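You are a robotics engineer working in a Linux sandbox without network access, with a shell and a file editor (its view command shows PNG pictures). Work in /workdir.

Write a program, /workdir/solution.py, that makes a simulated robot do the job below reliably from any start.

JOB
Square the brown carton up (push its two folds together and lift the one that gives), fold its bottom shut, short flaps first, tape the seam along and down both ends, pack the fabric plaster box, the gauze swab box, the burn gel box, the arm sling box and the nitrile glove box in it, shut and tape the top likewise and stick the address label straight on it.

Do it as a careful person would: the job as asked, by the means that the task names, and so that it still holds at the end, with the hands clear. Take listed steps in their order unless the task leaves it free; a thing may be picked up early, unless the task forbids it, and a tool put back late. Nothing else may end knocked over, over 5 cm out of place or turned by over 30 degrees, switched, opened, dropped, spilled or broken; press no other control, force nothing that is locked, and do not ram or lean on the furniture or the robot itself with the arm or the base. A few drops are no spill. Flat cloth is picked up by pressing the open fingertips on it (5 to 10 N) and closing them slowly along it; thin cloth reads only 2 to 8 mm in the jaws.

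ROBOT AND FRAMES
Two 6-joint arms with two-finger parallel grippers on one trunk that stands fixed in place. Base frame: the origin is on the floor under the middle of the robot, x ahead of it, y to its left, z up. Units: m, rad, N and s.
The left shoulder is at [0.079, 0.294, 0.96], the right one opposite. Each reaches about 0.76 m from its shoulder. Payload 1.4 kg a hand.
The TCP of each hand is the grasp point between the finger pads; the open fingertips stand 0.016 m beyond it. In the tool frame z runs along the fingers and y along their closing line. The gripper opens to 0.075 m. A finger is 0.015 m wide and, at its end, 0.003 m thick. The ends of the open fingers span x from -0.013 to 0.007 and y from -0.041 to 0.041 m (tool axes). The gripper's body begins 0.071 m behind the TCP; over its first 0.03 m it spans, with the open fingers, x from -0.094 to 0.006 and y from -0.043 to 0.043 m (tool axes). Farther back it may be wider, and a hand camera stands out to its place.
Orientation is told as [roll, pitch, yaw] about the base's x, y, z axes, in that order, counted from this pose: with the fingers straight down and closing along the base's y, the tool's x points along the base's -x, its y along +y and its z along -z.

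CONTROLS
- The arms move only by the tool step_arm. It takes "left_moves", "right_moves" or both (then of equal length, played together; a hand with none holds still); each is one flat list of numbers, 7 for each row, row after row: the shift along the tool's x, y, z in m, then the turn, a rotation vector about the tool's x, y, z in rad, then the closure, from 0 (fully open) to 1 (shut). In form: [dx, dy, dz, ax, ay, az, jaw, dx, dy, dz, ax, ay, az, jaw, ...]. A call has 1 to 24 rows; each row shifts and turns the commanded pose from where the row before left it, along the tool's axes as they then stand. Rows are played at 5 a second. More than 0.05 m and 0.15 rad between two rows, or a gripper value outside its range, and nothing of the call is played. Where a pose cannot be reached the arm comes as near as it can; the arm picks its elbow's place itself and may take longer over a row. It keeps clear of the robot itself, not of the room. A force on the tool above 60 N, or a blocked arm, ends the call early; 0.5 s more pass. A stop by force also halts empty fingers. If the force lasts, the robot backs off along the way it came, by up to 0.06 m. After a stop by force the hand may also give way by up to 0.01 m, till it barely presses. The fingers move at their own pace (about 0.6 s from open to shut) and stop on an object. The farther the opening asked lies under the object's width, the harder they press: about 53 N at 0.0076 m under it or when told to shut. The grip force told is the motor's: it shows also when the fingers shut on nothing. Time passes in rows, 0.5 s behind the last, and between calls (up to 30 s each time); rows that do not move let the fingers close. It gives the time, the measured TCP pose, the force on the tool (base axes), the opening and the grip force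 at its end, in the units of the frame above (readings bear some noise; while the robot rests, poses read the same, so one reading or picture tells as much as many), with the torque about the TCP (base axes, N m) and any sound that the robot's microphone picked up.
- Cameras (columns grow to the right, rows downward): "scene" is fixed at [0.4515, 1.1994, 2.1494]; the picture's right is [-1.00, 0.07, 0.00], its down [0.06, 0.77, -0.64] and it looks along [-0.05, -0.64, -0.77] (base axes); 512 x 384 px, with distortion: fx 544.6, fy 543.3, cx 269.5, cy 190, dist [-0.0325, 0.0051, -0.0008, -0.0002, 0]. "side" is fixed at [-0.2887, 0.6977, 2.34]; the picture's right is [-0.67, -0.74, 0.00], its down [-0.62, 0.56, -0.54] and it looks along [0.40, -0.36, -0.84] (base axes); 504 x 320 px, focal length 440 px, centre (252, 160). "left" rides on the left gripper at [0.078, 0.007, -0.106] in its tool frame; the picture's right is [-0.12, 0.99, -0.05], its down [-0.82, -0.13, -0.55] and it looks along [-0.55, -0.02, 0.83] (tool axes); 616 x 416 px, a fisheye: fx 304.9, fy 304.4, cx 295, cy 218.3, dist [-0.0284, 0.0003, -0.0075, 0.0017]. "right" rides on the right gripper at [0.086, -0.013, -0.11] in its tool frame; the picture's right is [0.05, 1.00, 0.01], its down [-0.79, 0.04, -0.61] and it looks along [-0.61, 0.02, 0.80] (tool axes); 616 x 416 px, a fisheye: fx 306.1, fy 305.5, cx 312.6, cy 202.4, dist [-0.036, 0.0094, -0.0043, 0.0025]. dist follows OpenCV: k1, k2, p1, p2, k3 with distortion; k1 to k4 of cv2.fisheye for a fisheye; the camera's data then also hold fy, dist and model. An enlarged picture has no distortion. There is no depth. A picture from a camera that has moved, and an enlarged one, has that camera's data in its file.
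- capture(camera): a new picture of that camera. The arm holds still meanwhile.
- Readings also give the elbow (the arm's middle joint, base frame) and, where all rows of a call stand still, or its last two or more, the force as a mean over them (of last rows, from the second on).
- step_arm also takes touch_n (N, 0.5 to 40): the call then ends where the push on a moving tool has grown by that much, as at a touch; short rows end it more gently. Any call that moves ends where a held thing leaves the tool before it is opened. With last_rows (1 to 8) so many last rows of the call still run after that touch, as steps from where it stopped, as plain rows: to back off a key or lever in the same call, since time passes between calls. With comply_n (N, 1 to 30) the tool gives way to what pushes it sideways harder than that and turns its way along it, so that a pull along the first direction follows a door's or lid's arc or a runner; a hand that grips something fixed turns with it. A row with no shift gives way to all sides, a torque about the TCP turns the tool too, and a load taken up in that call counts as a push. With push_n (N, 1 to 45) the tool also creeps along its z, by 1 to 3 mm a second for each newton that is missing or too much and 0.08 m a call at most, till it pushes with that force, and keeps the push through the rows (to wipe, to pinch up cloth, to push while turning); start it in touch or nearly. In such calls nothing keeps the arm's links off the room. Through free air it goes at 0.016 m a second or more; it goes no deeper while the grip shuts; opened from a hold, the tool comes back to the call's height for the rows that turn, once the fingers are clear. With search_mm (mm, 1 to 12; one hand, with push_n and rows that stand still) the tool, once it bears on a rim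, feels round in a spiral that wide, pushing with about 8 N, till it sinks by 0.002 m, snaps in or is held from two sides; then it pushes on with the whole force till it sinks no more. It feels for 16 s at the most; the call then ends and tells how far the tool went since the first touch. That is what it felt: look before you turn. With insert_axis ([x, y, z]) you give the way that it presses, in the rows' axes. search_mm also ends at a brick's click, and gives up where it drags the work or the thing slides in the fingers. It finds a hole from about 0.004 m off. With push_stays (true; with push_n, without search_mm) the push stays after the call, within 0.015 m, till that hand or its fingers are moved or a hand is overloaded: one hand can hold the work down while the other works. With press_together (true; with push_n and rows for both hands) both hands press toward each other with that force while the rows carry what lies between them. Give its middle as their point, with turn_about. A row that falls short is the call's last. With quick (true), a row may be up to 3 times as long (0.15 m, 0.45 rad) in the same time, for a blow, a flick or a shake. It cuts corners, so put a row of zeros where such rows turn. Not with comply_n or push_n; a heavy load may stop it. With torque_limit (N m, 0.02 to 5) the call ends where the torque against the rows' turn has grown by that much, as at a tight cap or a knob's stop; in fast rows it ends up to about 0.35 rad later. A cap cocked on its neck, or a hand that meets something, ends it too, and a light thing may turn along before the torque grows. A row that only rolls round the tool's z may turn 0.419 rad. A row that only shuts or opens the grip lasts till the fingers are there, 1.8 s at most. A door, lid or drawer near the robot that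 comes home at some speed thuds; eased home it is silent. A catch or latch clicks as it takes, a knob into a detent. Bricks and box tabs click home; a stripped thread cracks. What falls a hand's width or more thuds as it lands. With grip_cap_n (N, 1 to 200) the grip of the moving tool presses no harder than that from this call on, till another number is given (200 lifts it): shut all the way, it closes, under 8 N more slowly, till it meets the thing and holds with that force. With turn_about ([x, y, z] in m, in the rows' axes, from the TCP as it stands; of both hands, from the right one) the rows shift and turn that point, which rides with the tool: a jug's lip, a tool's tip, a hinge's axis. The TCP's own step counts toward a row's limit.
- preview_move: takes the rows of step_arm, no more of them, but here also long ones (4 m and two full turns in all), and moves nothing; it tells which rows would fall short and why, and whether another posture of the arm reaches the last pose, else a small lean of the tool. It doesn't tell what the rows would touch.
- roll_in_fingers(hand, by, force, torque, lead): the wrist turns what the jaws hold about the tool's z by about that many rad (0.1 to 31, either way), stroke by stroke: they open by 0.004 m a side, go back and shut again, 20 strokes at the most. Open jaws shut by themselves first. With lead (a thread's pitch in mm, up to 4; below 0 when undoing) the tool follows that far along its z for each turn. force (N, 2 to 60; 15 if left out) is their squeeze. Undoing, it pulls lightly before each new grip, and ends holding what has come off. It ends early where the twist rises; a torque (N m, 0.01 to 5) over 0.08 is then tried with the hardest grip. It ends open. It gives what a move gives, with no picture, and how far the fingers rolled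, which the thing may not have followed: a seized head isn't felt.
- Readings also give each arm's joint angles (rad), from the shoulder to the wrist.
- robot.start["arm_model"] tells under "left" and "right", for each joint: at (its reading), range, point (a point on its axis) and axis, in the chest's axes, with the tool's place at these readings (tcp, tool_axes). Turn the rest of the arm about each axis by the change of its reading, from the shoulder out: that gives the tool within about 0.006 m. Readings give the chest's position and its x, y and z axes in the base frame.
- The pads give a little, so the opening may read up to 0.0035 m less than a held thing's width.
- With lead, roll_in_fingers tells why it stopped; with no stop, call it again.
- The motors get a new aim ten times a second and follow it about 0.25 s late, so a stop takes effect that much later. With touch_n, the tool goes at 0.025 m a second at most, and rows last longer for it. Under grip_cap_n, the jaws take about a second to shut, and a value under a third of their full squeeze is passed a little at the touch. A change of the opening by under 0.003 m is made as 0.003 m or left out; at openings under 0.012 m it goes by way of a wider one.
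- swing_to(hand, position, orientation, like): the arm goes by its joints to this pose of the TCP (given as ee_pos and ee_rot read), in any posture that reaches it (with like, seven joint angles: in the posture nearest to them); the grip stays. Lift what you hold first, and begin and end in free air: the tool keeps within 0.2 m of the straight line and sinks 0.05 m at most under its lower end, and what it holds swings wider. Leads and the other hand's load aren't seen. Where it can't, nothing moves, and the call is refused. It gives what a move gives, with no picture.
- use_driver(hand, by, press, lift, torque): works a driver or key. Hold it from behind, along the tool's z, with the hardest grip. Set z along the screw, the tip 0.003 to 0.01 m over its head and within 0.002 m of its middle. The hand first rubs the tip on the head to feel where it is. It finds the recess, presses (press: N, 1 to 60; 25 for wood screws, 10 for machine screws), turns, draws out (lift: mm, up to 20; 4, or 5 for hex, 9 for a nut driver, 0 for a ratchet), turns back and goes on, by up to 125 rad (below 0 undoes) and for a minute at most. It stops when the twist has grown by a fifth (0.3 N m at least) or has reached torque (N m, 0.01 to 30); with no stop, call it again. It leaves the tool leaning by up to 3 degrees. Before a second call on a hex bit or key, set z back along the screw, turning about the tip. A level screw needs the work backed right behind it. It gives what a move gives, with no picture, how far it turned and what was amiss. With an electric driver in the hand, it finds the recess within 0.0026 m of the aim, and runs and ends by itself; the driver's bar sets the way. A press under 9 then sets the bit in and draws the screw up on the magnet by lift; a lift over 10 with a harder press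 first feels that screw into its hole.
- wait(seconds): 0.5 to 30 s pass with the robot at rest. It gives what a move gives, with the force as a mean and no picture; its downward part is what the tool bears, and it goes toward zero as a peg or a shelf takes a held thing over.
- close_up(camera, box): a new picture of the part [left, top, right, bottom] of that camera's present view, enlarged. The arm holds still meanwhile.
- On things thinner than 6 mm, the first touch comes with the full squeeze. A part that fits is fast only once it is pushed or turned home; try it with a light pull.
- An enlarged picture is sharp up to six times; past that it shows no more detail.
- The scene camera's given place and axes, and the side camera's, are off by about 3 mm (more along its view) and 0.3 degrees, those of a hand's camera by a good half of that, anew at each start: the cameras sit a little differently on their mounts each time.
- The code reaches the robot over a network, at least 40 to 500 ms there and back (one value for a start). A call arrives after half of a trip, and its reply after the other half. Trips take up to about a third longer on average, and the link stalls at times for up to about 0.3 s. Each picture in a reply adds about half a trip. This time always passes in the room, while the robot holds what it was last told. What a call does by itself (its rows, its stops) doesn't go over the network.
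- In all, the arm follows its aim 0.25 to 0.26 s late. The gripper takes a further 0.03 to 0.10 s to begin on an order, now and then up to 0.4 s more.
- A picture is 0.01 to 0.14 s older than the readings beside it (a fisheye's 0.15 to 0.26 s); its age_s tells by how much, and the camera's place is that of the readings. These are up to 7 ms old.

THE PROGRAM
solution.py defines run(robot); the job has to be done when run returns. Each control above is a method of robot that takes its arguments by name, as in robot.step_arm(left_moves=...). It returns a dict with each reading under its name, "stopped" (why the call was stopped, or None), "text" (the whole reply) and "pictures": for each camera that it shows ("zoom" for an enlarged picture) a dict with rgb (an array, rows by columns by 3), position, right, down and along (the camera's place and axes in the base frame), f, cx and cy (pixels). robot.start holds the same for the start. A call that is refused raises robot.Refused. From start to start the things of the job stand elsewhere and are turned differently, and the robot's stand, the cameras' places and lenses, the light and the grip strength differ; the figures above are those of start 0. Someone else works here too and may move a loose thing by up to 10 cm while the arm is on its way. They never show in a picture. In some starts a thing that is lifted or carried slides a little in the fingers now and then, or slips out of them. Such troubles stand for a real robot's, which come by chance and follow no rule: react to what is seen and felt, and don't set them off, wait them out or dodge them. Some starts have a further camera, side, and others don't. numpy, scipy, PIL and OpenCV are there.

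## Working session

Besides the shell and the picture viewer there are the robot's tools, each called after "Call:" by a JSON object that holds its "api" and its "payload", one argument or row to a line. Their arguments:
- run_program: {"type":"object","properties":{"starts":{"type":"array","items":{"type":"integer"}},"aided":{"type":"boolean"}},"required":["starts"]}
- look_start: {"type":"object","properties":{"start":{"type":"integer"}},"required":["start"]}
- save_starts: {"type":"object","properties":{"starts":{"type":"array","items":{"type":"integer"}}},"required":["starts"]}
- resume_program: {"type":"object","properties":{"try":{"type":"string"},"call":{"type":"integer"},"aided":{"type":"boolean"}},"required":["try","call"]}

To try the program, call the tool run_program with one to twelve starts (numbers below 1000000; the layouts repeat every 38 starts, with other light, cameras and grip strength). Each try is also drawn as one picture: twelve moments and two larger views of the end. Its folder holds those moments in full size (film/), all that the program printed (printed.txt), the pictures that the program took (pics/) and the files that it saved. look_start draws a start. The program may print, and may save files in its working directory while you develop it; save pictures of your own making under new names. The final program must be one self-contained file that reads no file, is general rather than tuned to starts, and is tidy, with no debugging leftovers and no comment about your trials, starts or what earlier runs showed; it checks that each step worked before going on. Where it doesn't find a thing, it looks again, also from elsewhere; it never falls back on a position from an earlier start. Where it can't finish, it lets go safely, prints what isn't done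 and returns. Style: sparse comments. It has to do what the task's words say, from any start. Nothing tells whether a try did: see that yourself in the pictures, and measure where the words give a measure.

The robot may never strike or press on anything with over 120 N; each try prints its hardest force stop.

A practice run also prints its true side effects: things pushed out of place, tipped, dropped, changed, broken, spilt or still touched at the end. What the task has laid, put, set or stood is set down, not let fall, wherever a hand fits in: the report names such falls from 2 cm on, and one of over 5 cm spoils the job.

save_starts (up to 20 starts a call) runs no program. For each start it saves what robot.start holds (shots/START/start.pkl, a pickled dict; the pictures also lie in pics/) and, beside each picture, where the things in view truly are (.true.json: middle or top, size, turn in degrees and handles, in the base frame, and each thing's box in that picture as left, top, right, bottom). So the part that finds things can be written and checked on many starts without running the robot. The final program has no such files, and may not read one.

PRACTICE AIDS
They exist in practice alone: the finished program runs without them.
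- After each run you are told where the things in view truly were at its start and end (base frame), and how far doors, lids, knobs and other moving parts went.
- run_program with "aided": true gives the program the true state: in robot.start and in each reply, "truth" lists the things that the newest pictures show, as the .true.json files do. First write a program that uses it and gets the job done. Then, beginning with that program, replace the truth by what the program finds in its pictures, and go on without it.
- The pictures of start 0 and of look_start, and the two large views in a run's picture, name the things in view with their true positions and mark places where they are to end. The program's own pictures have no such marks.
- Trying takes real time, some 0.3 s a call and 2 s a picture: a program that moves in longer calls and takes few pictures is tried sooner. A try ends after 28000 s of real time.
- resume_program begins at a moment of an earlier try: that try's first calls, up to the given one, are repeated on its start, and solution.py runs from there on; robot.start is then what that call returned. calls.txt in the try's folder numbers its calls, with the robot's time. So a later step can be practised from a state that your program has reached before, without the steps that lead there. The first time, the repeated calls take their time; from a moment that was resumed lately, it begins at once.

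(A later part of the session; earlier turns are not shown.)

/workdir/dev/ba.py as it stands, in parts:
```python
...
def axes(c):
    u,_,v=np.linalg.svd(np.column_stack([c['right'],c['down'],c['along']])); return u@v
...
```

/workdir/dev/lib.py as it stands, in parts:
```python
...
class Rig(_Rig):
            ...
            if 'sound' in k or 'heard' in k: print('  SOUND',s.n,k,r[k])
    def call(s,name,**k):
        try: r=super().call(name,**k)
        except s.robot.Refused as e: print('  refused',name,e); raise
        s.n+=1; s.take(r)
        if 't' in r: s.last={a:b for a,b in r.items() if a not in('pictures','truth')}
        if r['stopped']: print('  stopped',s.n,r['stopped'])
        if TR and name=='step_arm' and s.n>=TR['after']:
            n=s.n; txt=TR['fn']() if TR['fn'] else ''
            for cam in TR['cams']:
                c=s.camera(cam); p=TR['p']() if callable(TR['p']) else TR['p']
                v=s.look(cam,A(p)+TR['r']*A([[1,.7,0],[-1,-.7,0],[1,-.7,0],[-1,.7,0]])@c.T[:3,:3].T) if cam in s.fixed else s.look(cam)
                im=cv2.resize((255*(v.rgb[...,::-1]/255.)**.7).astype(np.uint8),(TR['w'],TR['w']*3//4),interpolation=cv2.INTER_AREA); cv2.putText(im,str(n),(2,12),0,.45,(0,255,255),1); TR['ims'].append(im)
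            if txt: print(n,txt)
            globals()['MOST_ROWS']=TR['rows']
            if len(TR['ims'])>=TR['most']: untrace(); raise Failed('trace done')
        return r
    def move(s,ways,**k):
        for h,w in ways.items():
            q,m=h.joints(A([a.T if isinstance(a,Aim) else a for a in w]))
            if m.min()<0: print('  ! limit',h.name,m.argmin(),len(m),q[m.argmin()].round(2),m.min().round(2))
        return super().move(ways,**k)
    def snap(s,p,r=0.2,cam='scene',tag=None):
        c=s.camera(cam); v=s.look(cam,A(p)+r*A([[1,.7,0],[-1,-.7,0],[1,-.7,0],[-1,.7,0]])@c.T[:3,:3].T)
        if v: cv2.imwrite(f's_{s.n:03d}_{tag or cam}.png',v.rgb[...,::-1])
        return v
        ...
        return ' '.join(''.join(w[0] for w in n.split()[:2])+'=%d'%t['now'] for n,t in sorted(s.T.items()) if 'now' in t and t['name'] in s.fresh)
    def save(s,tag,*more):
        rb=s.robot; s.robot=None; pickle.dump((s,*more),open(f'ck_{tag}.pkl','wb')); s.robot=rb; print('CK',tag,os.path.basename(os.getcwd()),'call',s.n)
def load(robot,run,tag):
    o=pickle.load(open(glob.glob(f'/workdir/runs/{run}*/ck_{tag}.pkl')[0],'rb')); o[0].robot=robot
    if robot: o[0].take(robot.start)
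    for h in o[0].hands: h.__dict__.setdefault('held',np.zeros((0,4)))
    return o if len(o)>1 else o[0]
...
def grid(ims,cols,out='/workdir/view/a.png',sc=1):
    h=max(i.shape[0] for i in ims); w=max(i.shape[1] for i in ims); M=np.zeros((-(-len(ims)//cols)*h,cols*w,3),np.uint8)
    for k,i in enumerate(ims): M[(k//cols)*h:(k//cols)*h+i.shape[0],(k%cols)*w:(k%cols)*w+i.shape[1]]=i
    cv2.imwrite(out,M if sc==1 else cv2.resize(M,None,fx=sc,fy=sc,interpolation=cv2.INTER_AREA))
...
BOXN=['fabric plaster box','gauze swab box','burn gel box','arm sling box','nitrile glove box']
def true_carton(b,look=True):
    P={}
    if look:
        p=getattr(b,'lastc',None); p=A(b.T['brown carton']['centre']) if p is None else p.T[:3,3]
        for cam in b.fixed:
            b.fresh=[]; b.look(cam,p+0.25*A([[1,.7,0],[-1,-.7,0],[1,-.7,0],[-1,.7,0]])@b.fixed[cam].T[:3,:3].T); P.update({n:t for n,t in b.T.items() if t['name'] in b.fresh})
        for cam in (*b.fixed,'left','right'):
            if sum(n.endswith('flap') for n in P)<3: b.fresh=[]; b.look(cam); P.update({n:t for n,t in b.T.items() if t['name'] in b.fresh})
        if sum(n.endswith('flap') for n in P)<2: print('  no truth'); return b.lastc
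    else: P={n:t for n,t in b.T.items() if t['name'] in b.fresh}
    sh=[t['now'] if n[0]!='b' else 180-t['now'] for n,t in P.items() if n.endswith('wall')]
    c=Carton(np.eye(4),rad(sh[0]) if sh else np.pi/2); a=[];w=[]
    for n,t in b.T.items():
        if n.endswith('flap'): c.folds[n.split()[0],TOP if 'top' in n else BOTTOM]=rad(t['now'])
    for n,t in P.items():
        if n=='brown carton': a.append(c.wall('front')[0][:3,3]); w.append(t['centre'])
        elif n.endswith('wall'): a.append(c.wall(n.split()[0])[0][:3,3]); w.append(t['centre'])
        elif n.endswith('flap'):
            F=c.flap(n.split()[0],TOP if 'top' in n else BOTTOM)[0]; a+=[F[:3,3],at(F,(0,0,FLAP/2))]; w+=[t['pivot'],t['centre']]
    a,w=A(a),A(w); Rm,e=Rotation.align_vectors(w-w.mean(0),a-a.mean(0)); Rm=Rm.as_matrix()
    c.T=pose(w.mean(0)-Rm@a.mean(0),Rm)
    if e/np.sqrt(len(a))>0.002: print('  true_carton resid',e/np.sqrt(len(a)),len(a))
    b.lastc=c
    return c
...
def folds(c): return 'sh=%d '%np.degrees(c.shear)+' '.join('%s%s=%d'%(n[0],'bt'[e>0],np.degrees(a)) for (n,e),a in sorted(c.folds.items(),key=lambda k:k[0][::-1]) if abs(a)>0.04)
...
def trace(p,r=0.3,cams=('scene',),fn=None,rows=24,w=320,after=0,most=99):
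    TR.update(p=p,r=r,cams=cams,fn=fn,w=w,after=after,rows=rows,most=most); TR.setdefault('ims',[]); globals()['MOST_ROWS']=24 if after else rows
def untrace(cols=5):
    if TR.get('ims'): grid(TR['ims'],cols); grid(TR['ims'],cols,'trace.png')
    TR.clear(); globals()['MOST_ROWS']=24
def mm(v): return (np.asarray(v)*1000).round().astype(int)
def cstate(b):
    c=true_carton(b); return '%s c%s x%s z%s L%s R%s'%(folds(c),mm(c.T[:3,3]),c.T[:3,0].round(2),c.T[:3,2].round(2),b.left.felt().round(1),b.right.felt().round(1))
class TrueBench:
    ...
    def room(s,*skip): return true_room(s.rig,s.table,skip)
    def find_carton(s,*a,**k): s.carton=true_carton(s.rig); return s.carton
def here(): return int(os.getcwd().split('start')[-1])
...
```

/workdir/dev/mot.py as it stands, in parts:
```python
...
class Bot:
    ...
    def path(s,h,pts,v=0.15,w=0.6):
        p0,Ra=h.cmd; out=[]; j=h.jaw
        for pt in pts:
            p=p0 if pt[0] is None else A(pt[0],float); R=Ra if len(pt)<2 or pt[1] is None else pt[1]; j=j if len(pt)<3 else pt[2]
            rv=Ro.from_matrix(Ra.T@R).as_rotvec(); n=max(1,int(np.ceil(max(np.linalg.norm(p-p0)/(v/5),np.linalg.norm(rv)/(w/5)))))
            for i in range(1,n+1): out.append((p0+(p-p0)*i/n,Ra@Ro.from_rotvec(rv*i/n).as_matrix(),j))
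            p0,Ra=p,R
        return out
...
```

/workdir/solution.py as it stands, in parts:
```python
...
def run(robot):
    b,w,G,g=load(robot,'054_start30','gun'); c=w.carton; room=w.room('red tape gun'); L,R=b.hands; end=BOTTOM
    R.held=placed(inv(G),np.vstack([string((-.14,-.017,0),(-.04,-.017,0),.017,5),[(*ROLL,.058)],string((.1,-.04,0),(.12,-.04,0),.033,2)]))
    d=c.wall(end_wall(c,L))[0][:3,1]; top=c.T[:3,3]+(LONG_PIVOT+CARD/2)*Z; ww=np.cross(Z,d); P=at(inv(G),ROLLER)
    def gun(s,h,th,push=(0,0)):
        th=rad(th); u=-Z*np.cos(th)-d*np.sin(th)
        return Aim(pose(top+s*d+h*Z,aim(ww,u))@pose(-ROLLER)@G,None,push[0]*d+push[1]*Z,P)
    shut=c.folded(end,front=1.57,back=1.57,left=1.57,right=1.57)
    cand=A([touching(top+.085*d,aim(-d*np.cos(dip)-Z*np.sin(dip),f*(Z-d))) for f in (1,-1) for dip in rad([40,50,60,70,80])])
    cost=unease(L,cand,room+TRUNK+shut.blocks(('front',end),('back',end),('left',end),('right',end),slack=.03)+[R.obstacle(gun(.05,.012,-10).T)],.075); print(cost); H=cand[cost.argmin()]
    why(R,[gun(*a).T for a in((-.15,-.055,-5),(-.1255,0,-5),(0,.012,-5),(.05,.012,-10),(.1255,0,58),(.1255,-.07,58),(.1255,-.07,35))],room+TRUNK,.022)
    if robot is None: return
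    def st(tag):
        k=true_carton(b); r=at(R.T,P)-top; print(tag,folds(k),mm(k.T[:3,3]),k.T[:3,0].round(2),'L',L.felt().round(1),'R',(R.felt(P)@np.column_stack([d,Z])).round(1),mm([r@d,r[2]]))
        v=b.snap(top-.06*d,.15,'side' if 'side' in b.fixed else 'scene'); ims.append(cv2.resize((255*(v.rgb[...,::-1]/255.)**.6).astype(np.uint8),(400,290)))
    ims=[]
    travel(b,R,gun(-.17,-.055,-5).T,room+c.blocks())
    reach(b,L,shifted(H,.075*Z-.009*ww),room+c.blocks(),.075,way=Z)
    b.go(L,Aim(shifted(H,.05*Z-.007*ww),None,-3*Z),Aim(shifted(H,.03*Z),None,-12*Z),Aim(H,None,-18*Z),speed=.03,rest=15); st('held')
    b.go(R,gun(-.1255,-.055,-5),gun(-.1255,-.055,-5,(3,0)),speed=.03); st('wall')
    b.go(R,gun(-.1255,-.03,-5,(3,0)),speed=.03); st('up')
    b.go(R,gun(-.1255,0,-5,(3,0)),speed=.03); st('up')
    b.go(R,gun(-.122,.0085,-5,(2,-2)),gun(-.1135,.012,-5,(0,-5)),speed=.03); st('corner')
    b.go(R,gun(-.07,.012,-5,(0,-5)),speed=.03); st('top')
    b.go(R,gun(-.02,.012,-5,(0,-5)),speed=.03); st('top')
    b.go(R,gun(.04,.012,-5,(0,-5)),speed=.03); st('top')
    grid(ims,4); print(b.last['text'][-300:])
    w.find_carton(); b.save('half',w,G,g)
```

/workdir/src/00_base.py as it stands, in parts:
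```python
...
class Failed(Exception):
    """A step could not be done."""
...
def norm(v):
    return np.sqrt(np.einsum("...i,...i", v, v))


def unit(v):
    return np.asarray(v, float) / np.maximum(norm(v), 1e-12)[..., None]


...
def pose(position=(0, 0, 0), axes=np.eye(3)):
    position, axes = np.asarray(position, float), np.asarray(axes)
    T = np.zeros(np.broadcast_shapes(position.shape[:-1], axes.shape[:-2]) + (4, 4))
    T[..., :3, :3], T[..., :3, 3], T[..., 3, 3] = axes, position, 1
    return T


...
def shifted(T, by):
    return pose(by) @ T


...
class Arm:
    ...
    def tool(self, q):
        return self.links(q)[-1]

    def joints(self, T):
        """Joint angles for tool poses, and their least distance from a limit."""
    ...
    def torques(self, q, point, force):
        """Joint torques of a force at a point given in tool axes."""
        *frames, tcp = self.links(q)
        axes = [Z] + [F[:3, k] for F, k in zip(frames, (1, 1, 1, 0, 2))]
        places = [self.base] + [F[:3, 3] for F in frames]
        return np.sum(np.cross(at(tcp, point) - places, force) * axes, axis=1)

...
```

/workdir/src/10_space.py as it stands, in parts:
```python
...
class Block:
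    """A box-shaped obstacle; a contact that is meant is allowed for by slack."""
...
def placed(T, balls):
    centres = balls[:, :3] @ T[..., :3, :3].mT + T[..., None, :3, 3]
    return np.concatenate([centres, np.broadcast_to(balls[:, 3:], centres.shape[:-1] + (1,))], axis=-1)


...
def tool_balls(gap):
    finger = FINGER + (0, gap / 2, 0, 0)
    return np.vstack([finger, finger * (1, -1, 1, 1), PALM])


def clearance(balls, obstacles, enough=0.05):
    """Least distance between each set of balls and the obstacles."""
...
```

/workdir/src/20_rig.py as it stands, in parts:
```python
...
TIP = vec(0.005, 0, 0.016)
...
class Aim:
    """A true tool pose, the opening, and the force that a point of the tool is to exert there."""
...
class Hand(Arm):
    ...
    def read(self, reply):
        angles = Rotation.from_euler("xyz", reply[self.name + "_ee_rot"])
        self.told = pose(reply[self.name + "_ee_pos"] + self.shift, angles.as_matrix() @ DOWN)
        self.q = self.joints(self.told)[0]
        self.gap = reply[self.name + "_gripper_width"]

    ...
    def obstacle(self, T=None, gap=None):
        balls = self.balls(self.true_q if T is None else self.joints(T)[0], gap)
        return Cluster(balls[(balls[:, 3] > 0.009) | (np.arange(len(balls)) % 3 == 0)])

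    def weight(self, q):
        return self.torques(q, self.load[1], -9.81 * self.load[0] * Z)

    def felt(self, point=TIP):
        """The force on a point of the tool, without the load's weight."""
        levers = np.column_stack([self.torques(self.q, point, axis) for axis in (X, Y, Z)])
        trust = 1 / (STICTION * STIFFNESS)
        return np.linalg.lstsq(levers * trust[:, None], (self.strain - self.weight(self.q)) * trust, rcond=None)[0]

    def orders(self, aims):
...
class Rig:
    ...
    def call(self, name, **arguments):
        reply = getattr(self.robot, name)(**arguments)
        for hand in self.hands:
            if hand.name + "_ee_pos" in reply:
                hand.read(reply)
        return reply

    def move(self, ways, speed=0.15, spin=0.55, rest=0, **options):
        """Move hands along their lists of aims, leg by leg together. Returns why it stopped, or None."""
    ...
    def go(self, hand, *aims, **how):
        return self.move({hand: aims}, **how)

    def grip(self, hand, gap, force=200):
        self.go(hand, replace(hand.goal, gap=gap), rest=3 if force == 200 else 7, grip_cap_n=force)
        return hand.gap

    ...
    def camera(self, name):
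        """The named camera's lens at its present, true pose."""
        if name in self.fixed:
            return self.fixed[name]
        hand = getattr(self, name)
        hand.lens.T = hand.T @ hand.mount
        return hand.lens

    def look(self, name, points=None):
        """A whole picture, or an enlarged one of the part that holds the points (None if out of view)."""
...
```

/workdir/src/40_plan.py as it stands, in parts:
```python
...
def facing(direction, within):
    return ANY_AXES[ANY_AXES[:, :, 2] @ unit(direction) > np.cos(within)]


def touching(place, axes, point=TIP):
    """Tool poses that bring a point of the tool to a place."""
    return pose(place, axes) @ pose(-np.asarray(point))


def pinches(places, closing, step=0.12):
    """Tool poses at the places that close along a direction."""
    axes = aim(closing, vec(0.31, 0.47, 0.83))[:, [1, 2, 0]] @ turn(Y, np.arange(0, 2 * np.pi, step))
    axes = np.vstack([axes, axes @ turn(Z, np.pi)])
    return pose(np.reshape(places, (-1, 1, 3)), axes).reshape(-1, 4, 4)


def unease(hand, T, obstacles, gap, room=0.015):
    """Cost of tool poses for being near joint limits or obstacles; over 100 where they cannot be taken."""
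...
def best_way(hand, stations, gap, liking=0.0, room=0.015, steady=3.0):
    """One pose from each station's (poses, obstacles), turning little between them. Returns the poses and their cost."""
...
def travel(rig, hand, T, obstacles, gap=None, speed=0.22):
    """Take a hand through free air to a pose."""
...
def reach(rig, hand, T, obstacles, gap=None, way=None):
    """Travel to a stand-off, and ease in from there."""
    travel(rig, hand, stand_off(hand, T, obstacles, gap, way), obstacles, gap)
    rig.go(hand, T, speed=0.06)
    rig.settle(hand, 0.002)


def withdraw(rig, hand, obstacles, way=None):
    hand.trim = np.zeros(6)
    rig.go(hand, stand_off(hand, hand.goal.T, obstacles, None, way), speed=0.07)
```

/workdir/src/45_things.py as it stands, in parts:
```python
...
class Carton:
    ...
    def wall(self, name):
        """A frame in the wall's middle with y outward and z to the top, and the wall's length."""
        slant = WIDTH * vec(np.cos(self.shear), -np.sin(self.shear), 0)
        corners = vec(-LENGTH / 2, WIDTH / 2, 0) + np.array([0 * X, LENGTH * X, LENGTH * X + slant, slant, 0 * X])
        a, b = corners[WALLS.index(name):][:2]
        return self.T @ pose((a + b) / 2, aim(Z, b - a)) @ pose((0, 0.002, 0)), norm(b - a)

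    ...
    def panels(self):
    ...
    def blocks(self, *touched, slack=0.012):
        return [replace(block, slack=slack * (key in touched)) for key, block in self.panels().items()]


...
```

Call:
{"api": "resume_program", "payload": {
  "try": "054_start30",
  "call": 324,
  "aided": true
}}

```text
start 30: the program ran to its end; ended at 416 s after 39 calls; force stops 0; side effects: rc carton back bottom is still touched; rc carton front bottom is still touched; rc gun is still touched; picture: runs/055_start30/film.png
truly, at the start (base frame, m): brown carton middle [0.361, -0.005, 0.746], turned -88.0 degrees; fabric plaster box middle [0.604, -0.515, 0.756], turned -148.0 degrees; brown carton inside top [0.317, -0.007, 0.823], turned -88.0 degrees; gauze swab box middle [0.336, 0.217, 0.762], turned -99.0 degrees; burn gel box middle [0.359, 0.325, 0.758], turned -162.0 degrees; arm sling box middle [0.453, 0.254, 0.758], turned -43.0 degrees; nitrile glove box middle [0.254, -0.473, 0.759], turned 69.0 degrees; address label middle [0.66, 0.171, 0.819], turned -98.0 degrees; red tape gun middle [0.393, -0.344, 0.773], turned -47.0 degrees; brown carton right bottom flap middle [0.282, -0.192, 0.748], turned to -0.0 degrees (shut 90.0, open 0.0); brown carton right wall middle [0.367, -0.19, 0.748], turned to 2.0 degrees (shut 90.0, open 0.0); brown carton back bottom flap middle [0.277, -0.157, 0.754], turned to 0.0 degrees (shut 90.0, open 0.0); brown carton back wall middle [0.366, -0.155, 0.754], turned to 178.0 degrees (shut 90.0, open 0.0); brown carton back top flap middle [0.455, -0.152, 0.754], turned to 0.0 degrees (shut 90.0, open 0.0)
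truly, at the end (base frame, m): brown carton middle [0.455, -0.047, 0.87], turned 104.0 degrees; fabric plaster box middle [0.604, -0.515, 0.756], turned -148.0 degrees; brown carton inside top [0.38, -0.065, 0.915], turned 104.0 degrees; gauze swab box middle [0.334, 0.222, 0.762], turned -98.0 degrees; burn gel box middle [0.359, 0.325, 0.758], turned -162.0 degrees; arm sling box middle [0.453, 0.254, 0.758], turned -43.0 degrees; nitrile glove box middle [0.254, -0.473, 0.759], turned 69.0 degrees; address label middle [0.66, 0.171, 0.819], turned -98.0 degrees; brown carton right bottom flap middle [0.361, 0.008, 0.917], turned to 90.0 degrees (shut 90.0, open 0.0); red tape gun middle [0.4, -0.189, 1.022], turned -104.0 degrees; brown carton right wall middle [0.353, 0.046, 0.87], turned to 88.5 degrees (shut 90.0, open 0.0); brown carton front bottom flap middle [0.43, -0.052, 0.95], turned to 41.0 degrees (shut 90.0, open 0.0); brown carton back bottom flap middle [0.342, -0.07, 0.921], turned to 90.3 degrees (shut 90.0, open 0.0); brown carton left bottom flap middle [0.398, -0.134, 0.917], turned to 90.0 degrees (shut 90.0, open 0.0); brown carton back wall middle [0.305, -0.079, 0.87], turned to 91.5 degrees (shut 90.0, open 0.0); brown carton right top flap middle [0.353, 0.046, 0.785], turned to -0.0 degrees (shut 90.0, open 0.0)
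truly, parts that move: brown carton right bottom flap turns from 90 (shut) to 0 (open) degrees: -0 at the start, -0 to 90 on the way, 90 at the end; brown carton right wall turns from 90 (shut) to 0 (open) degrees: 2 at the start, 2 to 88.5 on the way, 88.5 at the end; brown carton back bottom flap turns from 90 (shut) to 0 (open) degrees: 0 at the start, 0 to 90.3 on the way, 90.3 at the end; brown carton back wall turns from 90 (shut) to 0 (open) degrees: 178 at the start, 91.5 to 178 on the way, 91.5 at the end; brown carton back top flap turns from 90 (shut) to 0 (open) degrees: 0 at the start, 0 to 2 on the way, 2 at the end; brown carton front bottom flap turns from 90 (shut) to 0 (open) degrees: 32.4 at the start, 32.4 to 48.4 on the way, 41 at the end; brown carton left bottom flap turns from 90 (shut) to 0 (open) degrees: 87.6 at the start, 87.6 to 90 on the way, 90 at the end; brown carton left wall turns from 90 (shut) to 0 (open) degrees: 88.1 at the start, 88.1 to 88.1 on the way, 88.1 at the end
[10000.    10000.    10000.    10000.    10000.        0.057     0.048     0.357   113.784   146.453]
right z[ 0.9  0.3 -0.2] J3:0.69 o7/b100:66 | z[ 0.9  0.3 -0.2] J3:0.87 o7/b100:77 | z[ 0.9  0.3 -0.2] J3:0.92 o8/b103:92 | z[ 0.9  0.3 -0.2] J3:0.92 o8/b103:93 | z[ 1.   0.1 -0.1] J5:0.27 o8/b103:74 | z[ 1.   0.1 -0.1] J5:0.27 o8/b94:53 | z[ 1.   0.2 -0.2] J5:0.44 o8/b94:81
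held sh=88 bb=90 fb=48 lb=90 rb=90 [395 -70 870] [-0.33  0.94 -0.  ] L [ 1.7  2.4 17.4] R [ 0.1 -0.5] [-171  -48]
wall sh=88 bb=90 fb=48 lb=90 rb=90 [395 -70 870] [-0.33  0.94 -0.  ] L [ 1.7  2.5 17.5] R [-2.8 -0.4] [-125  -47]
up sh=88 bb=90 fb=48 lb=90 rb=90 [395 -70 870] [-0.33  0.94 -0.  ] L [ 1.7  2.5 17.5] R [-2.6 -1.4] [-125  -27]
up sh=88 bb=90 fb=48 lb=90 rb=90 [395 -70 870] [-0.33  0.94 -0.  ] L [ 1.7  2.5 17.5] R [-2.9 -0.3] [-125    5]
corner sh=88 bb=90 fb=48 lb=90 rb=90 [395 -70 870] [-0.33  0.94 -0.  ] L [ 1.7  2.4 17.4] R [-1.1  3.4] [-123  -13]
top sh=88 bb=90 fb=47 lb=90 rb=90 [395 -70 870] [-0.33  0.94 -0.  ] L [ 1.7  2.5 17.5] R [-4.1  1.3] [-127  -25]
top sh=88 bb=90 fb=45 lb=90 rb=90 [393 -69 870] [-0.32  0.95 -0.  ] L [ 1.7  2.5 17.6] R [-7.5 -0.2] [-124  -32]
top sh=88 bb=90 fb=41 lb=90 rb=90 [380 -65 870] [-0.24  0.97 -0.  ] L [ 1.5  2.7 17.8] R [-10.8  -1.1] [-112  -39]
e: 54.8
right_joint angles: [0.665, -0.29, 0.0, 2.138, 0.176, 2.152, -0.026]
right_elbow: [0.0169, -0.3343, 1.2131]
right joints allow a turn about the tool's z of: [1.92, -2.269]
chest position: [-0.0003, -0.0001, 0.9601]
chest axes: [[1.0, 0.0, 0.0002], [0.0, 1.0, 0.0002], [-0.0002, -0.0002, 1.0]]
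CK half 055_start30 call 363
```

View /workdir/view/a.png

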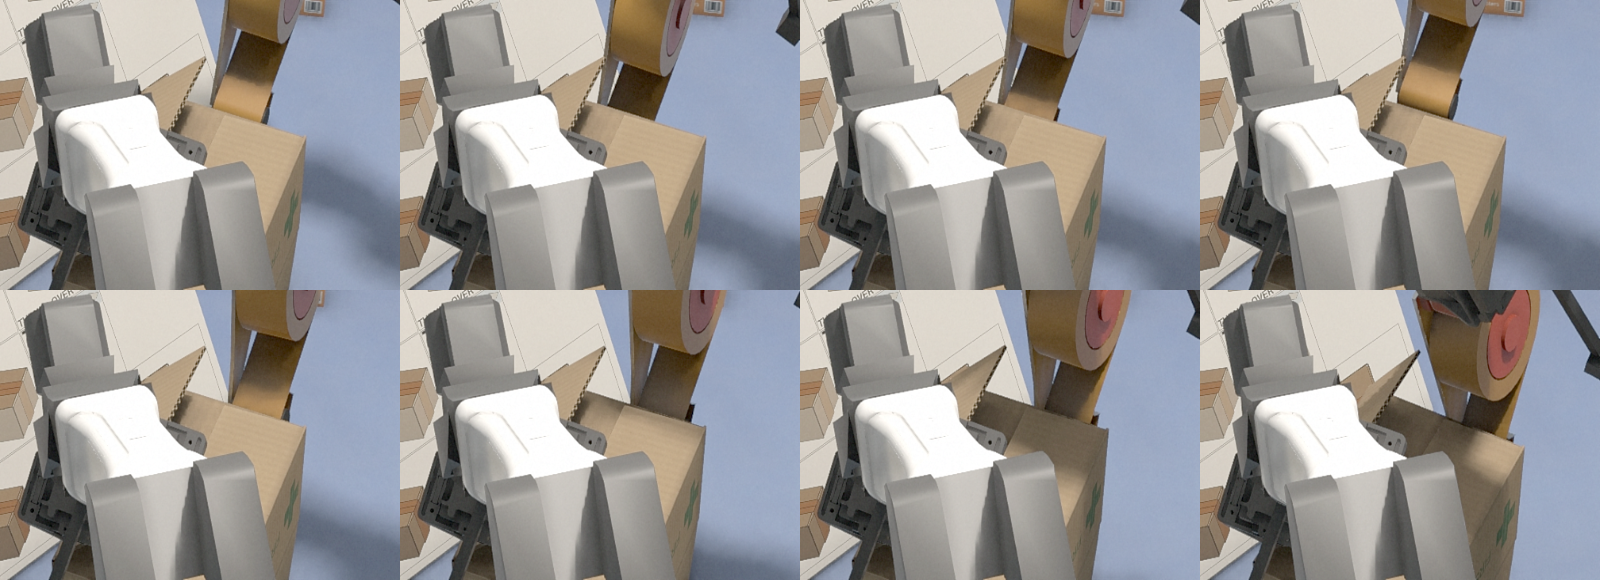

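```bash
cd /workdir && python3 - <<'E'
s=open('solution.py').read()
s=s.replace("top+.085*d","top+.04*d").replace("rad([40,50,60,70,80])","rad([58])").replace("gun(.05,.012,-10).T)]","gun(-.04,.012,-5).T)]")
a=s.index("    b.go(L,Aim(shifted(H,.05"); e=s.index("    grid(ims")
s=s[:a]+'''    for h,o,f in((.05,.007,2),(.035,.004,6),(.02,0,8),(0,0,10),(0,0,18)): b.go(L,Aim(shifted(H,h*Z-o*ww),None,-f*Z),speed=.03); print(folds(true_carton(b)),L.felt().round(1),mm(at(L.T,TIP)-at(L.goal.T,TIP)))
    b.go(R,gun(-.1255,-.06,-5),gun(-.1255,-.06,-5,(3,0)),speed=.03); st('wall')
    b.go(R,gun(-.1255,-.005,-5,(3,1)),speed=.03); st('up')
    b.go(R,gun(-.122,.0095,-5,(1.5,1)),gun(-.1135,.015,-5,(1,0)),speed=.03); st('corner')
    b.go(R,gun(-.1,.012,-5,(1,0)),speed=.03); st('top')
    b.go(R,gun(-.09,.012,-5,(1,-3)),speed=.03); st('top')
    b.go(R,gun(-.07,.012,-5,(1,-7)),speed=.03); st('top')
    b.go(R,gun(-.04,.012,-5,(1,-7)),speed=.03); st('top')
'''+s[e:]
s=s.replace("; print(b.last['text'][-300:])","")
open('solution.py','w').write(s)
E
python3 -c "import solution; solution.run(None)"
```

```text
[10000.        0.054]
right z[ 0.9  0.3 -0.2] J3:0.69 o7/b100:66 | z[ 0.9  0.3 -0.2] J3:0.87 o7/b100:77 | z[ 0.9  0.3 -0.2] J3:0.92 o8/b103:92 | z[ 0.9  0.3 -0.2] J3:0.92 o8/b103:93 | z[ 1.   0.1 -0.1] J5:0.27 o8/b103:74 | z[ 1.   0.1 -0.1] J5:0.27 o8/b94:53 | z[ 1.   0.2 -0.2] J5:0.44 o8/b94:81
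```

Call:
{"api": "resume_program", "payload": {
  "try": "054_start30",
  "call": 324,
  "aided": true
}}

```text
start 30: the program ran to its end; ended at 416 s after 51 calls; force stops 0; side effects: rc carton back bottom is still touched; rc carton front bottom is still touched; rc gun is still touched; picture: runs/056_start30/film.png
truly, at the start (base frame, m): brown carton middle [0.361, -0.005, 0.746], turned -88.0 degrees; fabric plaster box middle [0.604, -0.515, 0.756], turned -148.0 degrees; brown carton inside top [0.317, -0.007, 0.823], turned -88.0 degrees; gauze swab box middle [0.336, 0.217, 0.762], turned -99.0 degrees; burn gel box middle [0.359, 0.325, 0.758], turned -162.0 degrees; arm sling box middle [0.453, 0.254, 0.758], turned -43.0 degrees; nitrile glove box middle [0.254, -0.473, 0.759], turned 69.0 degrees; address label middle [0.66, 0.171, 0.819], turned -98.0 degrees; red tape gun middle [0.393, -0.344, 0.773], turned -47.0 degrees; brown carton right bottom flap middle [0.282, -0.192, 0.748], turned to -0.0 degrees (shut 90.0, open 0.0); brown carton right wall middle [0.367, -0.19, 0.748], turned to 2.0 degrees (shut 90.0, open 0.0); brown carton back bottom flap middle [0.277, -0.157, 0.754], turned to 0.0 degrees (shut 90.0, open 0.0); brown carton back wall middle [0.366, -0.155, 0.754], turned to 178.0 degrees (shut 90.0, open 0.0); brown carton back top flap middle [0.455, -0.152, 0.754], turned to 0.0 degrees (shut 90.0, open 0.0)
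truly, at the end (base frame, m): brown carton middle [0.468, -0.044, 0.87], turned 109.0 degrees; fabric plaster box middle [0.604, -0.515, 0.756], turned -148.0 degrees; brown carton inside top [0.395, -0.069, 0.915], turned 109.0 degrees; gauze swab box middle [0.334, 0.222, 0.762], turned -98.0 degrees; burn gel box middle [0.359, 0.325, 0.758], turned -162.0 degrees; arm sling box middle [0.453, 0.254, 0.758], turned -43.0 degrees; nitrile glove box middle [0.254, -0.473, 0.759], turned 69.0 degrees; address label middle [0.66, 0.171, 0.819], turned -98.0 degrees; brown carton right bottom flap middle [0.369, 0.002, 0.917], turned to 90.0 degrees (shut 90.0, open 0.0); brown carton front bottom flap middle [0.442, -0.053, 0.948], turned to 44.6 degrees (shut 90.0, open 0.0); red tape gun middle [0.441, -0.21, 1.078], turned -36.0 degrees; brown carton back bottom flap middle [0.357, -0.078, 0.92], turned to 90.3 degrees (shut 90.0, open 0.0); brown carton right wall middle [0.357, 0.038, 0.87], turned to 88.2 degrees (shut 90.0, open 0.0); brown carton left bottom flap middle [0.42, -0.136, 0.917], turned to 90.0 degrees (shut 90.0, open 0.0); brown carton back wall middle [0.321, -0.091, 0.87], turned to 91.8 degrees (shut 90.0, open 0.0); brown carton right top flap middle [0.358, 0.038, 0.785], turned to -0.0 degrees (shut 90.0, open 0.0)
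truly, parts that move: brown carton right bottom flap turns from 90 (shut) to 0 (open) degrees: -0 at the start, -0 to 90 on the way, 90 at the end; brown carton right wall turns from 90 (shut) to 0 (open) degrees: 2 at the start, 2 to 88.2 on the way, 88.2 at the end; brown carton back bottom flap turns from 90 (shut) to 0 (open) degrees: 0 at the start, 0 to 90.3 on the way, 90.3 at the end; brown carton back wall turns from 90 (shut) to 0 (open) degrees: 178 at the start, 91.8 to 178 on the way, 91.8 at the end; brown carton back top flap turns from 90 (shut) to 0 (open) degrees: 0 at the start, 0 to 0 on the way, 0 at the end; brown carton left wall turns from 90 (shut) to 0 (open) degrees: 88.1 at the start, 88.1 to 88.2 on the way, 88.2 at the end; brown carton left top flap turns from 90 (shut) to 0 (open) degrees: -0 at the start, -0 to -0 on the way, -0 at the end; brown carton left bottom flap turns from 90 (shut) to 0 (open) degrees: 87.6 at the start, 87.6 to 90 on the way, 90 at the end
[10000.        0.054]
right z[ 0.9  0.3 -0.2] J3:0.69 o7/b100:66 | z[ 0.9  0.3 -0.2] J3:0.87 o7/b100:77 | z[ 0.9  0.3 -0.2] J3:0.92 o8/b103:92 | z[ 0.9  0.3 -0.2] J3:0.92 o8/b103:93 | z[ 1.   0.1 -0.1] J5:0.27 o8/b103:74 | z[ 1.   0.1 -0.1] J5:0.27 o8/b94:53 | z[ 1.   0.2 -0.2] J5:0.44 o8/b94:81
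sh=88 bb=53 fb=32 lb=87 rb=88 [-0.2  0.4  1.1] [-3  6 -4]
sh=88 bb=64 fb=37 lb=87 rb=88 [1.2 0.2 4.4] [ 5  7 -3]
sh=88 bb=75 fb=42 lb=88 rb=89 [1.7 0.8 7.3] [11  8  2]
sh=88 bb=89 fb=46 lb=89 rb=89 [2.4 1.5 9.3] [20  8  8]
sh=88 bb=90 fb=46 lb=90 rb=90 [ 2.2  1.4 16.9] [22  7  8]
wall sh=88 bb=90 fb=46 lb=90 rb=90 [395 -70 870] [-0.33  0.94 -0.  ] L [ 2.2  1.4 16.9] R [-2.6 -1.6] [-126  -54]
up sh=88 bb=90 fb=46 lb=90 rb=90 [395 -70 870] [-0.33  0.94 -0.  ] L [ 2.2  1.4 16.9] R [-2.3 -0. ] [-118   13]
corner sh=88 bb=90 fb=46 lb=90 rb=90 [395 -70 870] [-0.33  0.94 -0.  ] L [ 2.2  1.4 16.9] R [-0.4  0.8] [-106   20]
top sh=88 bb=90 fb=45 lb=90 rb=90 [395 -70 870] [-0.33  0.94 -0.  ] L [ 2.2  1.4 16.7] R [-1.7  1.9] [-107   19]
top sh=88 bb=90 fb=45 lb=90 rb=90 [395 -70 870] [-0.33  0.94 -0.  ] L [ 2.2  1.4 16.8] R [-2.4  3.8] [-107   20]
top sh=88 bb=90 fb=44 lb=90 rb=90 [395 -70 870] [-0.33  0.94 -0.  ] L [ 2.2  1.4 16.8] R [-3.8  8.2] [-108   22]
top sh=88 bb=90 fb=44 lb=90 rb=90 [395 -70 870] [-0.33  0.94 -0.  ] L [ 2.3  1.4 16.6] R [-6.2  7.3] [-110   22]
CK half 056_start30 call 375
```

```bash
cd /workdir && cp solution.py dev/x_tape.py && python3 - <<'E'
s=open('src/20_rig.py').read()
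s=s.replace('''    def felt(self, point=TIP):
        """The force on a point of the tool, without the load's weight."""
        levers = np.column_stack([self.torques(self.q, point, axis) for axis in (X, Y, Z)])
        trust = 1 / (STICTION * STIFFNESS)
        return np.linalg.lstsq(levers * trust[:, None], (self.strain - self.weight(self.q)) * trust, rcond=None)[0]
''','''    def levers(self, point):
        return np.column_stack([self.torques(self.q, point, axis) for axis in (X, Y, Z)])

    def felt(self, point=TIP):
        """The force on a point of the tool, without the load's weight."""
        trust = 1 / (STICTION * STIFFNESS)
        return np.linalg.lstsq(self.levers(point) * trust[:, None], (self.strain - self.weight(self.q)) * trust)[0]

    @property
    def miss(self):
        return at(self.goal.T, self.goal.point) - at(self.T, self.goal.point)

    def lacking(self):
        """The force that would take the tool's point to its goal."""
        levers = self.levers(self.goal.point)
        return np.linalg.solve(levers.T / STIFFNESS @ levers + np.eye(3) / 1500, self.miss)
''')
s=s.replace('''    def grip(self, hand''','''    def lead(self, ways, most=6.0, sliding=False, speed=0.05):
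        """Move against a resistance, leg by leg, making up the force that lacks; when sliding, only across the push."""
        extra = {hand: np.zeros(3) for hand in ways}
        for aims in zip(*ways.values()):
            for hand, goal in zip(ways, aims):
                extra[hand] -= sliding * unit(goal.push) * (extra[hand] @ unit(goal.push))
                extra[hand] *= most / max(norm(extra[hand]), most)
            if self.move({hand: [replace(goal, push=goal.push + extra[hand])] for hand, goal in zip(ways, aims)}, speed):
                raise Failed("an arm was blocked")
            for hand in ways:
                extra[hand] += 0.8 * hand.lacking()

    def grip(self, hand''')
open('src/20_rig.py','w').write(s)
E
cat > src/65_flaps.py <<'E'


# ---------------------------------------------------------------- flaps

SHANK, HEEL_DIP = vec(-0.008, 0, -0.004), rad(48)
FLAT = np.pi / 2


class Mouth:
    """The upper end of a standing carton as the robot faces it: its walls' names, its middle and its axes."""

    def __init__(self, carton):
        self.end = TOP if carton.T[2, 2] > 0 else BOTTOM
        self.right, self.left = sorted(("left", "right"), key=lambda name: carton.wall(name)[0][:3, 1] @ (-0.5, 1, 0))
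        self.along = unit(carton.T[:3, 0] * (1, 1, 0)) * (1 if self.left == "right" else -1)
        self.out = np.cross(self.along, Z)
        self.near, self.far = sorted(("front", "back"), key=lambda name: carton.wall(name)[0][:3, 1] @ self.out)
        self.middle = np.mean([carton.flap(name, self.end)[0][:3, 3] for name in (self.near, self.far)], axis=0) + CARD / 2 * Z
        self.carton = carton

    def place(self, along=0.0, out=0.0, up=0.0):
        return self.middle + along * self.along + out * self.out + up * Z

    def folded(self, short, near, far):
        return self.carton.folded(self.end, left=short, right=short, **{self.near: near, self.far: far})

    def flaps(self, *names):
        return [(name, self.end) for name in names or WALLS]


def dipped(direction, dip):
    return direction * np.cos(dip) - Z * np.sin(dip)


def on_flap(flap, axes, out):
    """Poses of shut fingers that bear on a flap's outer face or, reaching over it, on its edge."""
    T = touching(at(flap, (0, 0, out)), axes)
    balls = placed(inv(flap) @ T, tool_balls(0)[np.r_[:24, len(FINGER):len(FINGER) + 24]])
    beyond = np.maximum(balls[..., 2] - FLAP, 0)
    sunk = np.where(beyond < balls[..., 3], np.sqrt(np.abs(balls[..., 3] ** 2 - beyond ** 2)) - balls[..., 1], 0).max(axis=1)
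    return shifted(T, (sunk[:, None] + CARD / 2) * flap[:3, 1])[sunk < 0.035]


def feasible(way, cost, what):
    if cost >= 100:
        raise Failed("there is no room to " + what)
    return way


def fold_short_flaps(rig, mouth, room):
    """Both at once, so that the carton stays put, and far past flat, since they spring back."""
    folds, ways = rad(np.arange(-15, 136, 15)), {}
    for hand, name in zip(rig.hands, (mouth.left, mouth.right)):
        fence = Block(pose(mouth.place(-0.1 * hand.side, 0, 0.25), aim(Z, mouth.along)), (0.2, 0.6, 0.42))
        flaps = mouth.carton.flap(name, mouth.end, folds)[0]
        stations = [(on_flap(flap, facing(-flap[:3, 1], 1.1 + max(1.2 - fold, 0)), np.interp(fold, (1.3, 2.1), (0.064, 0.044))),
                     [*room, *TRUNK, fence, *mouth.folded(fold, 0, 0).blocks(*mouth.flaps(), slack=0.006)])
                    for flap, fold in zip(flaps, folds)]
        way = feasible(*best_way(hand, stations, 0, room=0.012), "fold the short flaps")
        ways[hand] = [Aim(T, 0, -3.5 * (fold > 0) * flap[:3, 1]) for T, flap, fold in zip(way, flaps, folds)]
    for hand, way in ways.items():
        reach(rig, hand, way[0].T, room + mouth.carton.blocks(), 0)
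    rig.lead({hand: way[1:] for hand, way in ways.items()}, 3)
    rig.call("wait", seconds=10)
    rig.move({hand: [goal.T for goal in way[:3:-1]] for hand, way in ways.items()}, 0.06)
    for hand in rig.hands:
        withdraw(rig, hand, room + mouth.folded(1.3, 0, 0).blocks())


def edge_way(hand, mouth, name, folds, other, obstacles):
    """Aims that bear a long flap down with the fingers lying across its edge."""
    stations, inward = [], 1 if name == mouth.near else -1
    for fold in folds:
        carton = mouth.folded(FLAT, fold, other) if inward > 0 else mouth.folded(FLAT, max(fold, other), fold)
        edge = at(carton.flap(name, mouth.end)[0], FLAP * Z)
        T = touching(edge + 0.05 * Z, facing(dipped(mouth.out, max(fold - 0.7, 0)), 0.36), SHANK)
        for _ in range(8):
            T = shifted(T, -clearance(placed(T, tool_balls(0)), [carton.panels()[name, mouth.end]])[:, None] * Z)
        stations.append((T, obstacles + TRUNK + carton.blocks(*mouth.flaps(name, mouth.near), slack=0.01)))
    way = feasible(*best_way(hand, stations, 0, room=0.01), "fold a long flap")
    leans = np.maximum(0.38 - folds / 3, 0) * (inward > 0)
    forces = np.minimum(0.35, folds - folds[0]) / (FLAP * np.sin(folds + leans))
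    return [Aim(T, 0, force * dipped(mouth.out, FLAT - lean), SHANK) for T, lean, force in zip(way, leans, forces)]


def fold_long_flaps(rig, bench):
    """The right hand keeps the short flaps down, with its tips and its heel, till the far flap has passed over them."""
    left, right = rig.hands
    mouth, room = Mouth(bench.carton), bench.room()

    def over_short_flaps(up):
        return touching(mouth.place(0.06, -0.024, up), aim(dipped(mouth.along, HEEL_DIP), Z), (-0.006, 0, 0.016))

    folds = rad(vec(0, 15, 30, 45, 58))
    flaps = mouth.carton.flap(mouth.far, mouth.end, folds)[0]
    holds = inv(flaps[0]) @ pinches(at(flaps[0], 0.058 * Z) + 0.092 * mouth.along, mouth.out)
    cost = sum(unease(left, flap @ holds, [*room, *TRUNK, right.obstacle(over_short_flaps(0.07 * (fold > 0.8)), 0),
                                           *mouth.folded(1.8, 0, fold).blocks(*mouth.flaps(mouth.far))], CARD)
               for flap, fold in zip(flaps, folds))
    way = feasible(flaps @ holds[cost.argmin()], cost.min(), "take hold of the far flap")
    reach(rig, left, way[0], room + mouth.carton.blocks(), 0.05)
    rig.grip(left, 0)
    reach(rig, right, over_short_flaps(0.035), room + mouth.carton.blocks(), 0, way=Z)
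    rig.go(right, Aim(over_short_flaps(-0.011), 0, -1.5 * Z), speed=0.04)
    rig.go(left, *[Aim(T, 0, -3 * Z) for T in way[1:4]], speed=0.05, spin=0.3)
    begun = mouth.folded(FLAT, 0, 0.8).blocks()
    withdraw(rig, right, room + begun, way=Z)

    mouth = Mouth(bench.find_carton())
    aims = edge_way(right, mouth, mouth.near, rad(np.arange(0, 91, 10)), 0.8, room + [left.obstacle()])
    reach(rig, right, shifted(aims[0].T, 0.012 * Z), room + begun, way=Z)
    rig.go(left, Aim(way[4], 0, -3 * Z), speed=0.05, rest=10)
    rig.go(left, Aim(way[3], 0, -3 * Z), speed=0.05)
    rig.lead({right: aims + aims[-1:],
              left: [Aim(way[3], 0, -3 * Z - goal.push * (0.6, 0.6, 0)) for goal in aims + aims[-1:]]}, 3)
    rig.go(left, way[3])
    rig.grip(left, 0.025)
    withdraw(rig, left, room + mouth.folded(FLAT, FLAT, 0.6).blocks())
    rig.go(right, *[goal.T for goal in aims[:2:-1]], shifted(aims[3].T, 0.03 * Z), speed=0.05)


def crease_far_flap(rig, bench):
    mouth, room, right = Mouth(bench.carton), bench.room(), rig.right
    aims = edge_way(right, mouth, mouth.far, np.linspace(mouth.carton.folds[mouth.far, mouth.end], FLAT, 7), 0.9, room)
    reach(rig, right, shifted(aims[0].T, 0.012 * Z), room + mouth.carton.blocks(), 0, way=Z)
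    rig.lead({right: aims + aims[-1:]}, 3)
    rig.call("wait", seconds=6)
    rig.go(right, *[goal.T for goal in aims[::-1]], speed=0.05)
    withdraw(rig, right, room + mouth.carton.blocks(), way=Z)
E
cat > solution.py <<'E'
import sys; sys.path.insert(0,'/workdir/dev')
from lib import *
def run(robot):
    b,w=load(robot,'043_start30','up')
    fold_short_flaps(b,Mouth(w.carton),w.room()); w.find_carton(); print(cstate(b))
    fold_long_flaps(b,w); w.find_carton(); print(cstate(b))
    travel(b,b.left,shifted(b.left.goal.T,vec(0,.06,.03)),w.room()+w.carton.blocks())
    trace(w.carton.T[:3,3]+.08*Z,.2,fn=lambda:cstate(b))
    crease_far_flap(b,w); untrace(); w.find_carton(); print(cstate(b))
    b.save('shut',w)
E
cat >> dev/lib.py <<'E'
E
python3 -c "import solution"
```

```text
(no output)
```

Call:
{"api": "resume_program", "payload": {
  "try": "043_start30",
  "call": 150,
  "aided": true
}}

```text
start 30: the program crashed; ended at 162 s after 8 calls; force stops 0; side effects: none; picture: runs/057_start30/film.png
truly, at the start (base frame, m): brown carton middle [0.361, -0.005, 0.746], turned -88.0 degrees; fabric plaster box middle [0.604, -0.515, 0.756], turned -148.0 degrees; brown carton inside top [0.317, -0.007, 0.823], turned -88.0 degrees; gauze swab box middle [0.336, 0.217, 0.762], turned -99.0 degrees; burn gel box middle [0.359, 0.325, 0.758], turned -162.0 degrees; arm sling box middle [0.453, 0.254, 0.758], turned -43.0 degrees; nitrile glove box middle [0.254, -0.473, 0.759], turned 69.0 degrees; address label middle [0.66, 0.171, 0.819], turned -98.0 degrees; red tape gun middle [0.393, -0.344, 0.773], turned -47.0 degrees; brown carton right bottom flap middle [0.282, -0.192, 0.748], turned to -0.0 degrees (shut 90.0, open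 0.0); brown carton right wall middle [0.367, -0.19, 0.748], turned to 2.0 degrees (shut 90.0, open 0.0); brown carton back bottom flap middle [0.277, -0.157, 0.754], turned to 0.0 degrees (shut 90.0, open 0.0); brown carton back wall middle [0.366, -0.155, 0.754], turned to 178.0 degrees (shut 90.0, open 0.0); brown carton back top flap middle [0.455, -0.152, 0.754], turned to 0.0 degrees (shut 90.0, open 0.0)
truly, at the end (base frame, m): brown carton middle [0.483, -0.034, 0.87], turned 110.0 degrees; fabric plaster box middle [0.604, -0.515, 0.756], turned -148.0 degrees; brown carton inside top [0.411, -0.06, 0.915], turned 110.0 degrees; gauze swab box middle [0.334, 0.222, 0.762], turned -98.0 degrees; burn gel box middle [0.359, 0.325, 0.758], turned -162.0 degrees; arm sling box middle [0.453, 0.254, 0.758], turned -43.0 degrees; nitrile glove box middle [0.254, -0.473, 0.759], turned 69.0 degrees; address label middle [0.66, 0.171, 0.819], turned -98.0 degrees; brown carton right bottom flap middle [0.372, 0.049, 0.955], turned to 0.0 degrees (shut 90.0, open 0.0); brown carton left bottom flap middle [0.448, -0.161, 0.955], turned to -0.0 degrees (shut 90.0, open 0.0); brown carton right wall middle [0.372, 0.049, 0.87], turned to 86.4 degrees (shut 90.0, open 0.0); brown carton left wall middle [0.448, -0.161, 0.87], turned to 86.4 degrees (shut 90.0, open 0.0); brown carton back bottom flap middle [0.335, -0.078, 0.959], turned to -1.4 degrees (shut 90.0, open 0.0); brown carton front bottom flap middle [0.483, -0.035, 0.959], turned to 1.0 degrees (shut 90.0, open 0.0); brown carton back wall middle [0.336, -0.078, 0.87], turned to 93.6 degrees (shut 90.0, open 0.0); brown carton right top flap middle [0.372, 0.049, 0.785], turned to -0.0 degrees (shut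 90.0, open 0.0)
truly, parts that move: brown carton right bottom flap turns from 90 (shut) to 0 (open) degrees: -0 at the start, -0 to -0 on the way, 0 at the end; brown carton right wall turns from 90 (shut) to 0 (open) degrees: 2 at the start, 2 to 86.4 on the way, 86.4 at the end; brown carton back bottom flap turns from 90 (shut) to 0 (open) degrees: 0 at the start, -1.4 to 0 on the way, -1.4 at the end; brown carton back wall turns from 90 (shut) to 0 (open) degrees: 178 at the start, 93.6 to 178 on the way, 93.6 at the end; brown carton back top flap turns from 90 (shut) to 0 (open) degrees: 0 at the start, 0 to 0.2 on the way, 0.2 at the end; brown carton left bottom flap turns from 90 (shut) to 0 (open) degrees: -0 at the start, -0 to -0 on the way, -0 at the end; brown carton front bottom flap turns from 90 (shut) to 0 (open) degrees: 1 at the start, 1 to 1 on the way, 1 at the end; brown carton left wall turns from 90 (shut) to 0 (open) degrees: 86.4 at the start, 86.4 to 86.4 on the way, 86.4 at the end
Traceback (most recent call last):
  File "solution.py", line 5, in run
    fold_short_flaps(b,Mouth(w.carton),w.room()); w.find_carton(); print(cstate(b))
    ~~~~~~~~~~~~~~~~^^^^^^^^^^^^^^^^^^^^^^^^^^^^
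  File "/workdir/src/65_flaps.py", line 63, in fold_short_flaps
    rig.lead({hand: way[1:] for hand, way in ways.items()}, 3)
    ~~~~~~~~^^^^^^^^^^^^^^^^^^^^^^^^^^^^^^^^^^^^^^^^^^^^^^^^^^
  File "/workdir/src/20_rig.py", line 180, in lead
    if self.move({hand: [replace(goal, push=goal.push + extra[hand])] for hand, goal in zip(ways, aims)}, speed):
       ~~~~~~~~~^^^^^^^^^^^^^^^^^^^^^^^^^^^^^^^^^^^^^^^^^^^^^^^^^^^^^^^^^^^^^^^^^^^^^^^^^^^^^^^^^^^^^^^^^^^^^^^^
TypeError: Rig.move() takes 2 positional arguments but 3 were given
```

```bash
cd /workdir && python3 - <<'E'
s=open('dev/lib.py').read()
s=s.replace("def move(s,ways,**k):","def move(s,ways,*a_,**k):").replace("return super().move(ways,**k)","return super().move(ways,*a_,**k)")
s=s.replace("""    def call(s,name,**k):
""","""    def look(s,name,points=None): return super().look(name,points) if s.robot else s.camera(name)
    def call(s,name,**k):
        if s.robot is None:
            s.n+=1
            for h in s.hands:
                if name=='swing_to' and k['hand']==h.name: h.order=pose(k['position']+h.shift,Rotation.from_euler('xyz',k['orientation']).as_matrix()@DOWN)
                if h.name+'_moves' in k: h.gap=(1-k[h.name+'_moves'][-1])*OPEN_WIDTH
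                h.q=h.joints(h.order)[0]-h.heading*h.stiction+(h.weight(h.q)-h.torques(h.q,h.goal.point,h.goal.push))/STIFFNESS; h.told=h.tool(h.q)
            return {'stopped':None}
""")
s=s.replace("    def save(s,tag,*more):\n","    def save(s,tag,*more):\n        if s.robot is None: return\n")
s=s.replace("        if v: cv2.imwrite(f's_","        if v and s.robot: cv2.imwrite(f's_")
s=s.replace("def true_carton(b,look=True):\n    P={}\n","def true_carton(b,look=True):\n    P={}\n    if look and b.robot is None: return b.lastc\n")
s=s.replace("    def find_carton(s,*a,**k): s.carton=true_carton(s.rig); return s.carton","    def find_carton(s,expected=None,**k):\n        if s.rig.robot is None: s.rig.lastc=expected or s.carton\n        s.carton=true_carton(s.rig); return s.carton")
open('dev/lib.py','w').write(s)
s=open('src/65_flaps.py').read()
s=s.replace("def fold_short_flaps(rig, mouth, room):","def fold_short_flaps(rig, bench):").replace("    folds, ways = rad(np.arange(-15, 136, 15)), {}","    mouth, room = Mouth(bench.carton), bench.room()\n    folds, ways = rad(np.arange(-15, 136, 15)), {}")
s=s.replace("mouth.folded(1.3, 0, 0).blocks())\n","mouth.folded(1.3, 0, 0).blocks())\n    bench.find_carton(mouth.folded(1.35, 0, 0))\n")
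s=s.replace("Mouth(bench.find_carton())","Mouth(bench.find_carton(mouth.folded(FLAT, 0, 0.8)))")
s=s.replace("0.03 * Z), speed=0.05)\n","0.03 * Z), speed=0.05)\n    bench.find_carton(mouth.folded(FLAT, 0.9, 0.55))\n")
s+="    bench.find_carton(mouth.folded(FLAT, 0.92, 0.92))\n"
open('src/65_flaps.py','w').write(s)
E
cat > dev/dry <<'E'
#!/bin/sh
cd /workdir/view && python3 -c "import sys; sys.path.insert(0,'/workdir'); import solution; solution.run(None)"
E
chmod +x dev/dry
cat > solution.py <<'E'
import sys; sys.path.insert(0,'/workdir/dev')
from lib import *
def run(robot):
    b,w=load(robot,'043_start30','up')
    fold_short_flaps(b,w); print(cstate(b))
    fold_long_flaps(b,w); print(cstate(b))
    travel(b,b.left,shifted(b.left.goal.T,vec(0,.06,.03)),w.room()+w.carton.blocks())
    trace(w.carton.T[:3,3]+.08*Z,.2,fn=lambda:cstate(b))
    crease_far_flap(b,w); untrace(); print(cstate(b))
    b.save('shut',w)
E
dev/dry
```

```text
sh=86 lb=77 rb=77 c[411 -61 870] x[-0.34  0.94 -0.  ] z[ 0.  0. -1.] L[ 0. -0. -0.] R[-0. -0.  0.]
sh=86 bb=51 fb=31 lb=90 rb=90 c[411 -61 870] x[-0.34  0.94 -0.  ] z[ 0.  0. -1.] L[ 0. -0. -0.] R[-0.3 -0.2  2.6]
sh=86 bb=52 fb=52 lb=90 rb=90 c[411 -61 870] x[-0.34  0.94 -0.  ] z[ 0.  0. -1.] L[-0.  0.  0.] R[-0. -0.  0.]
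```

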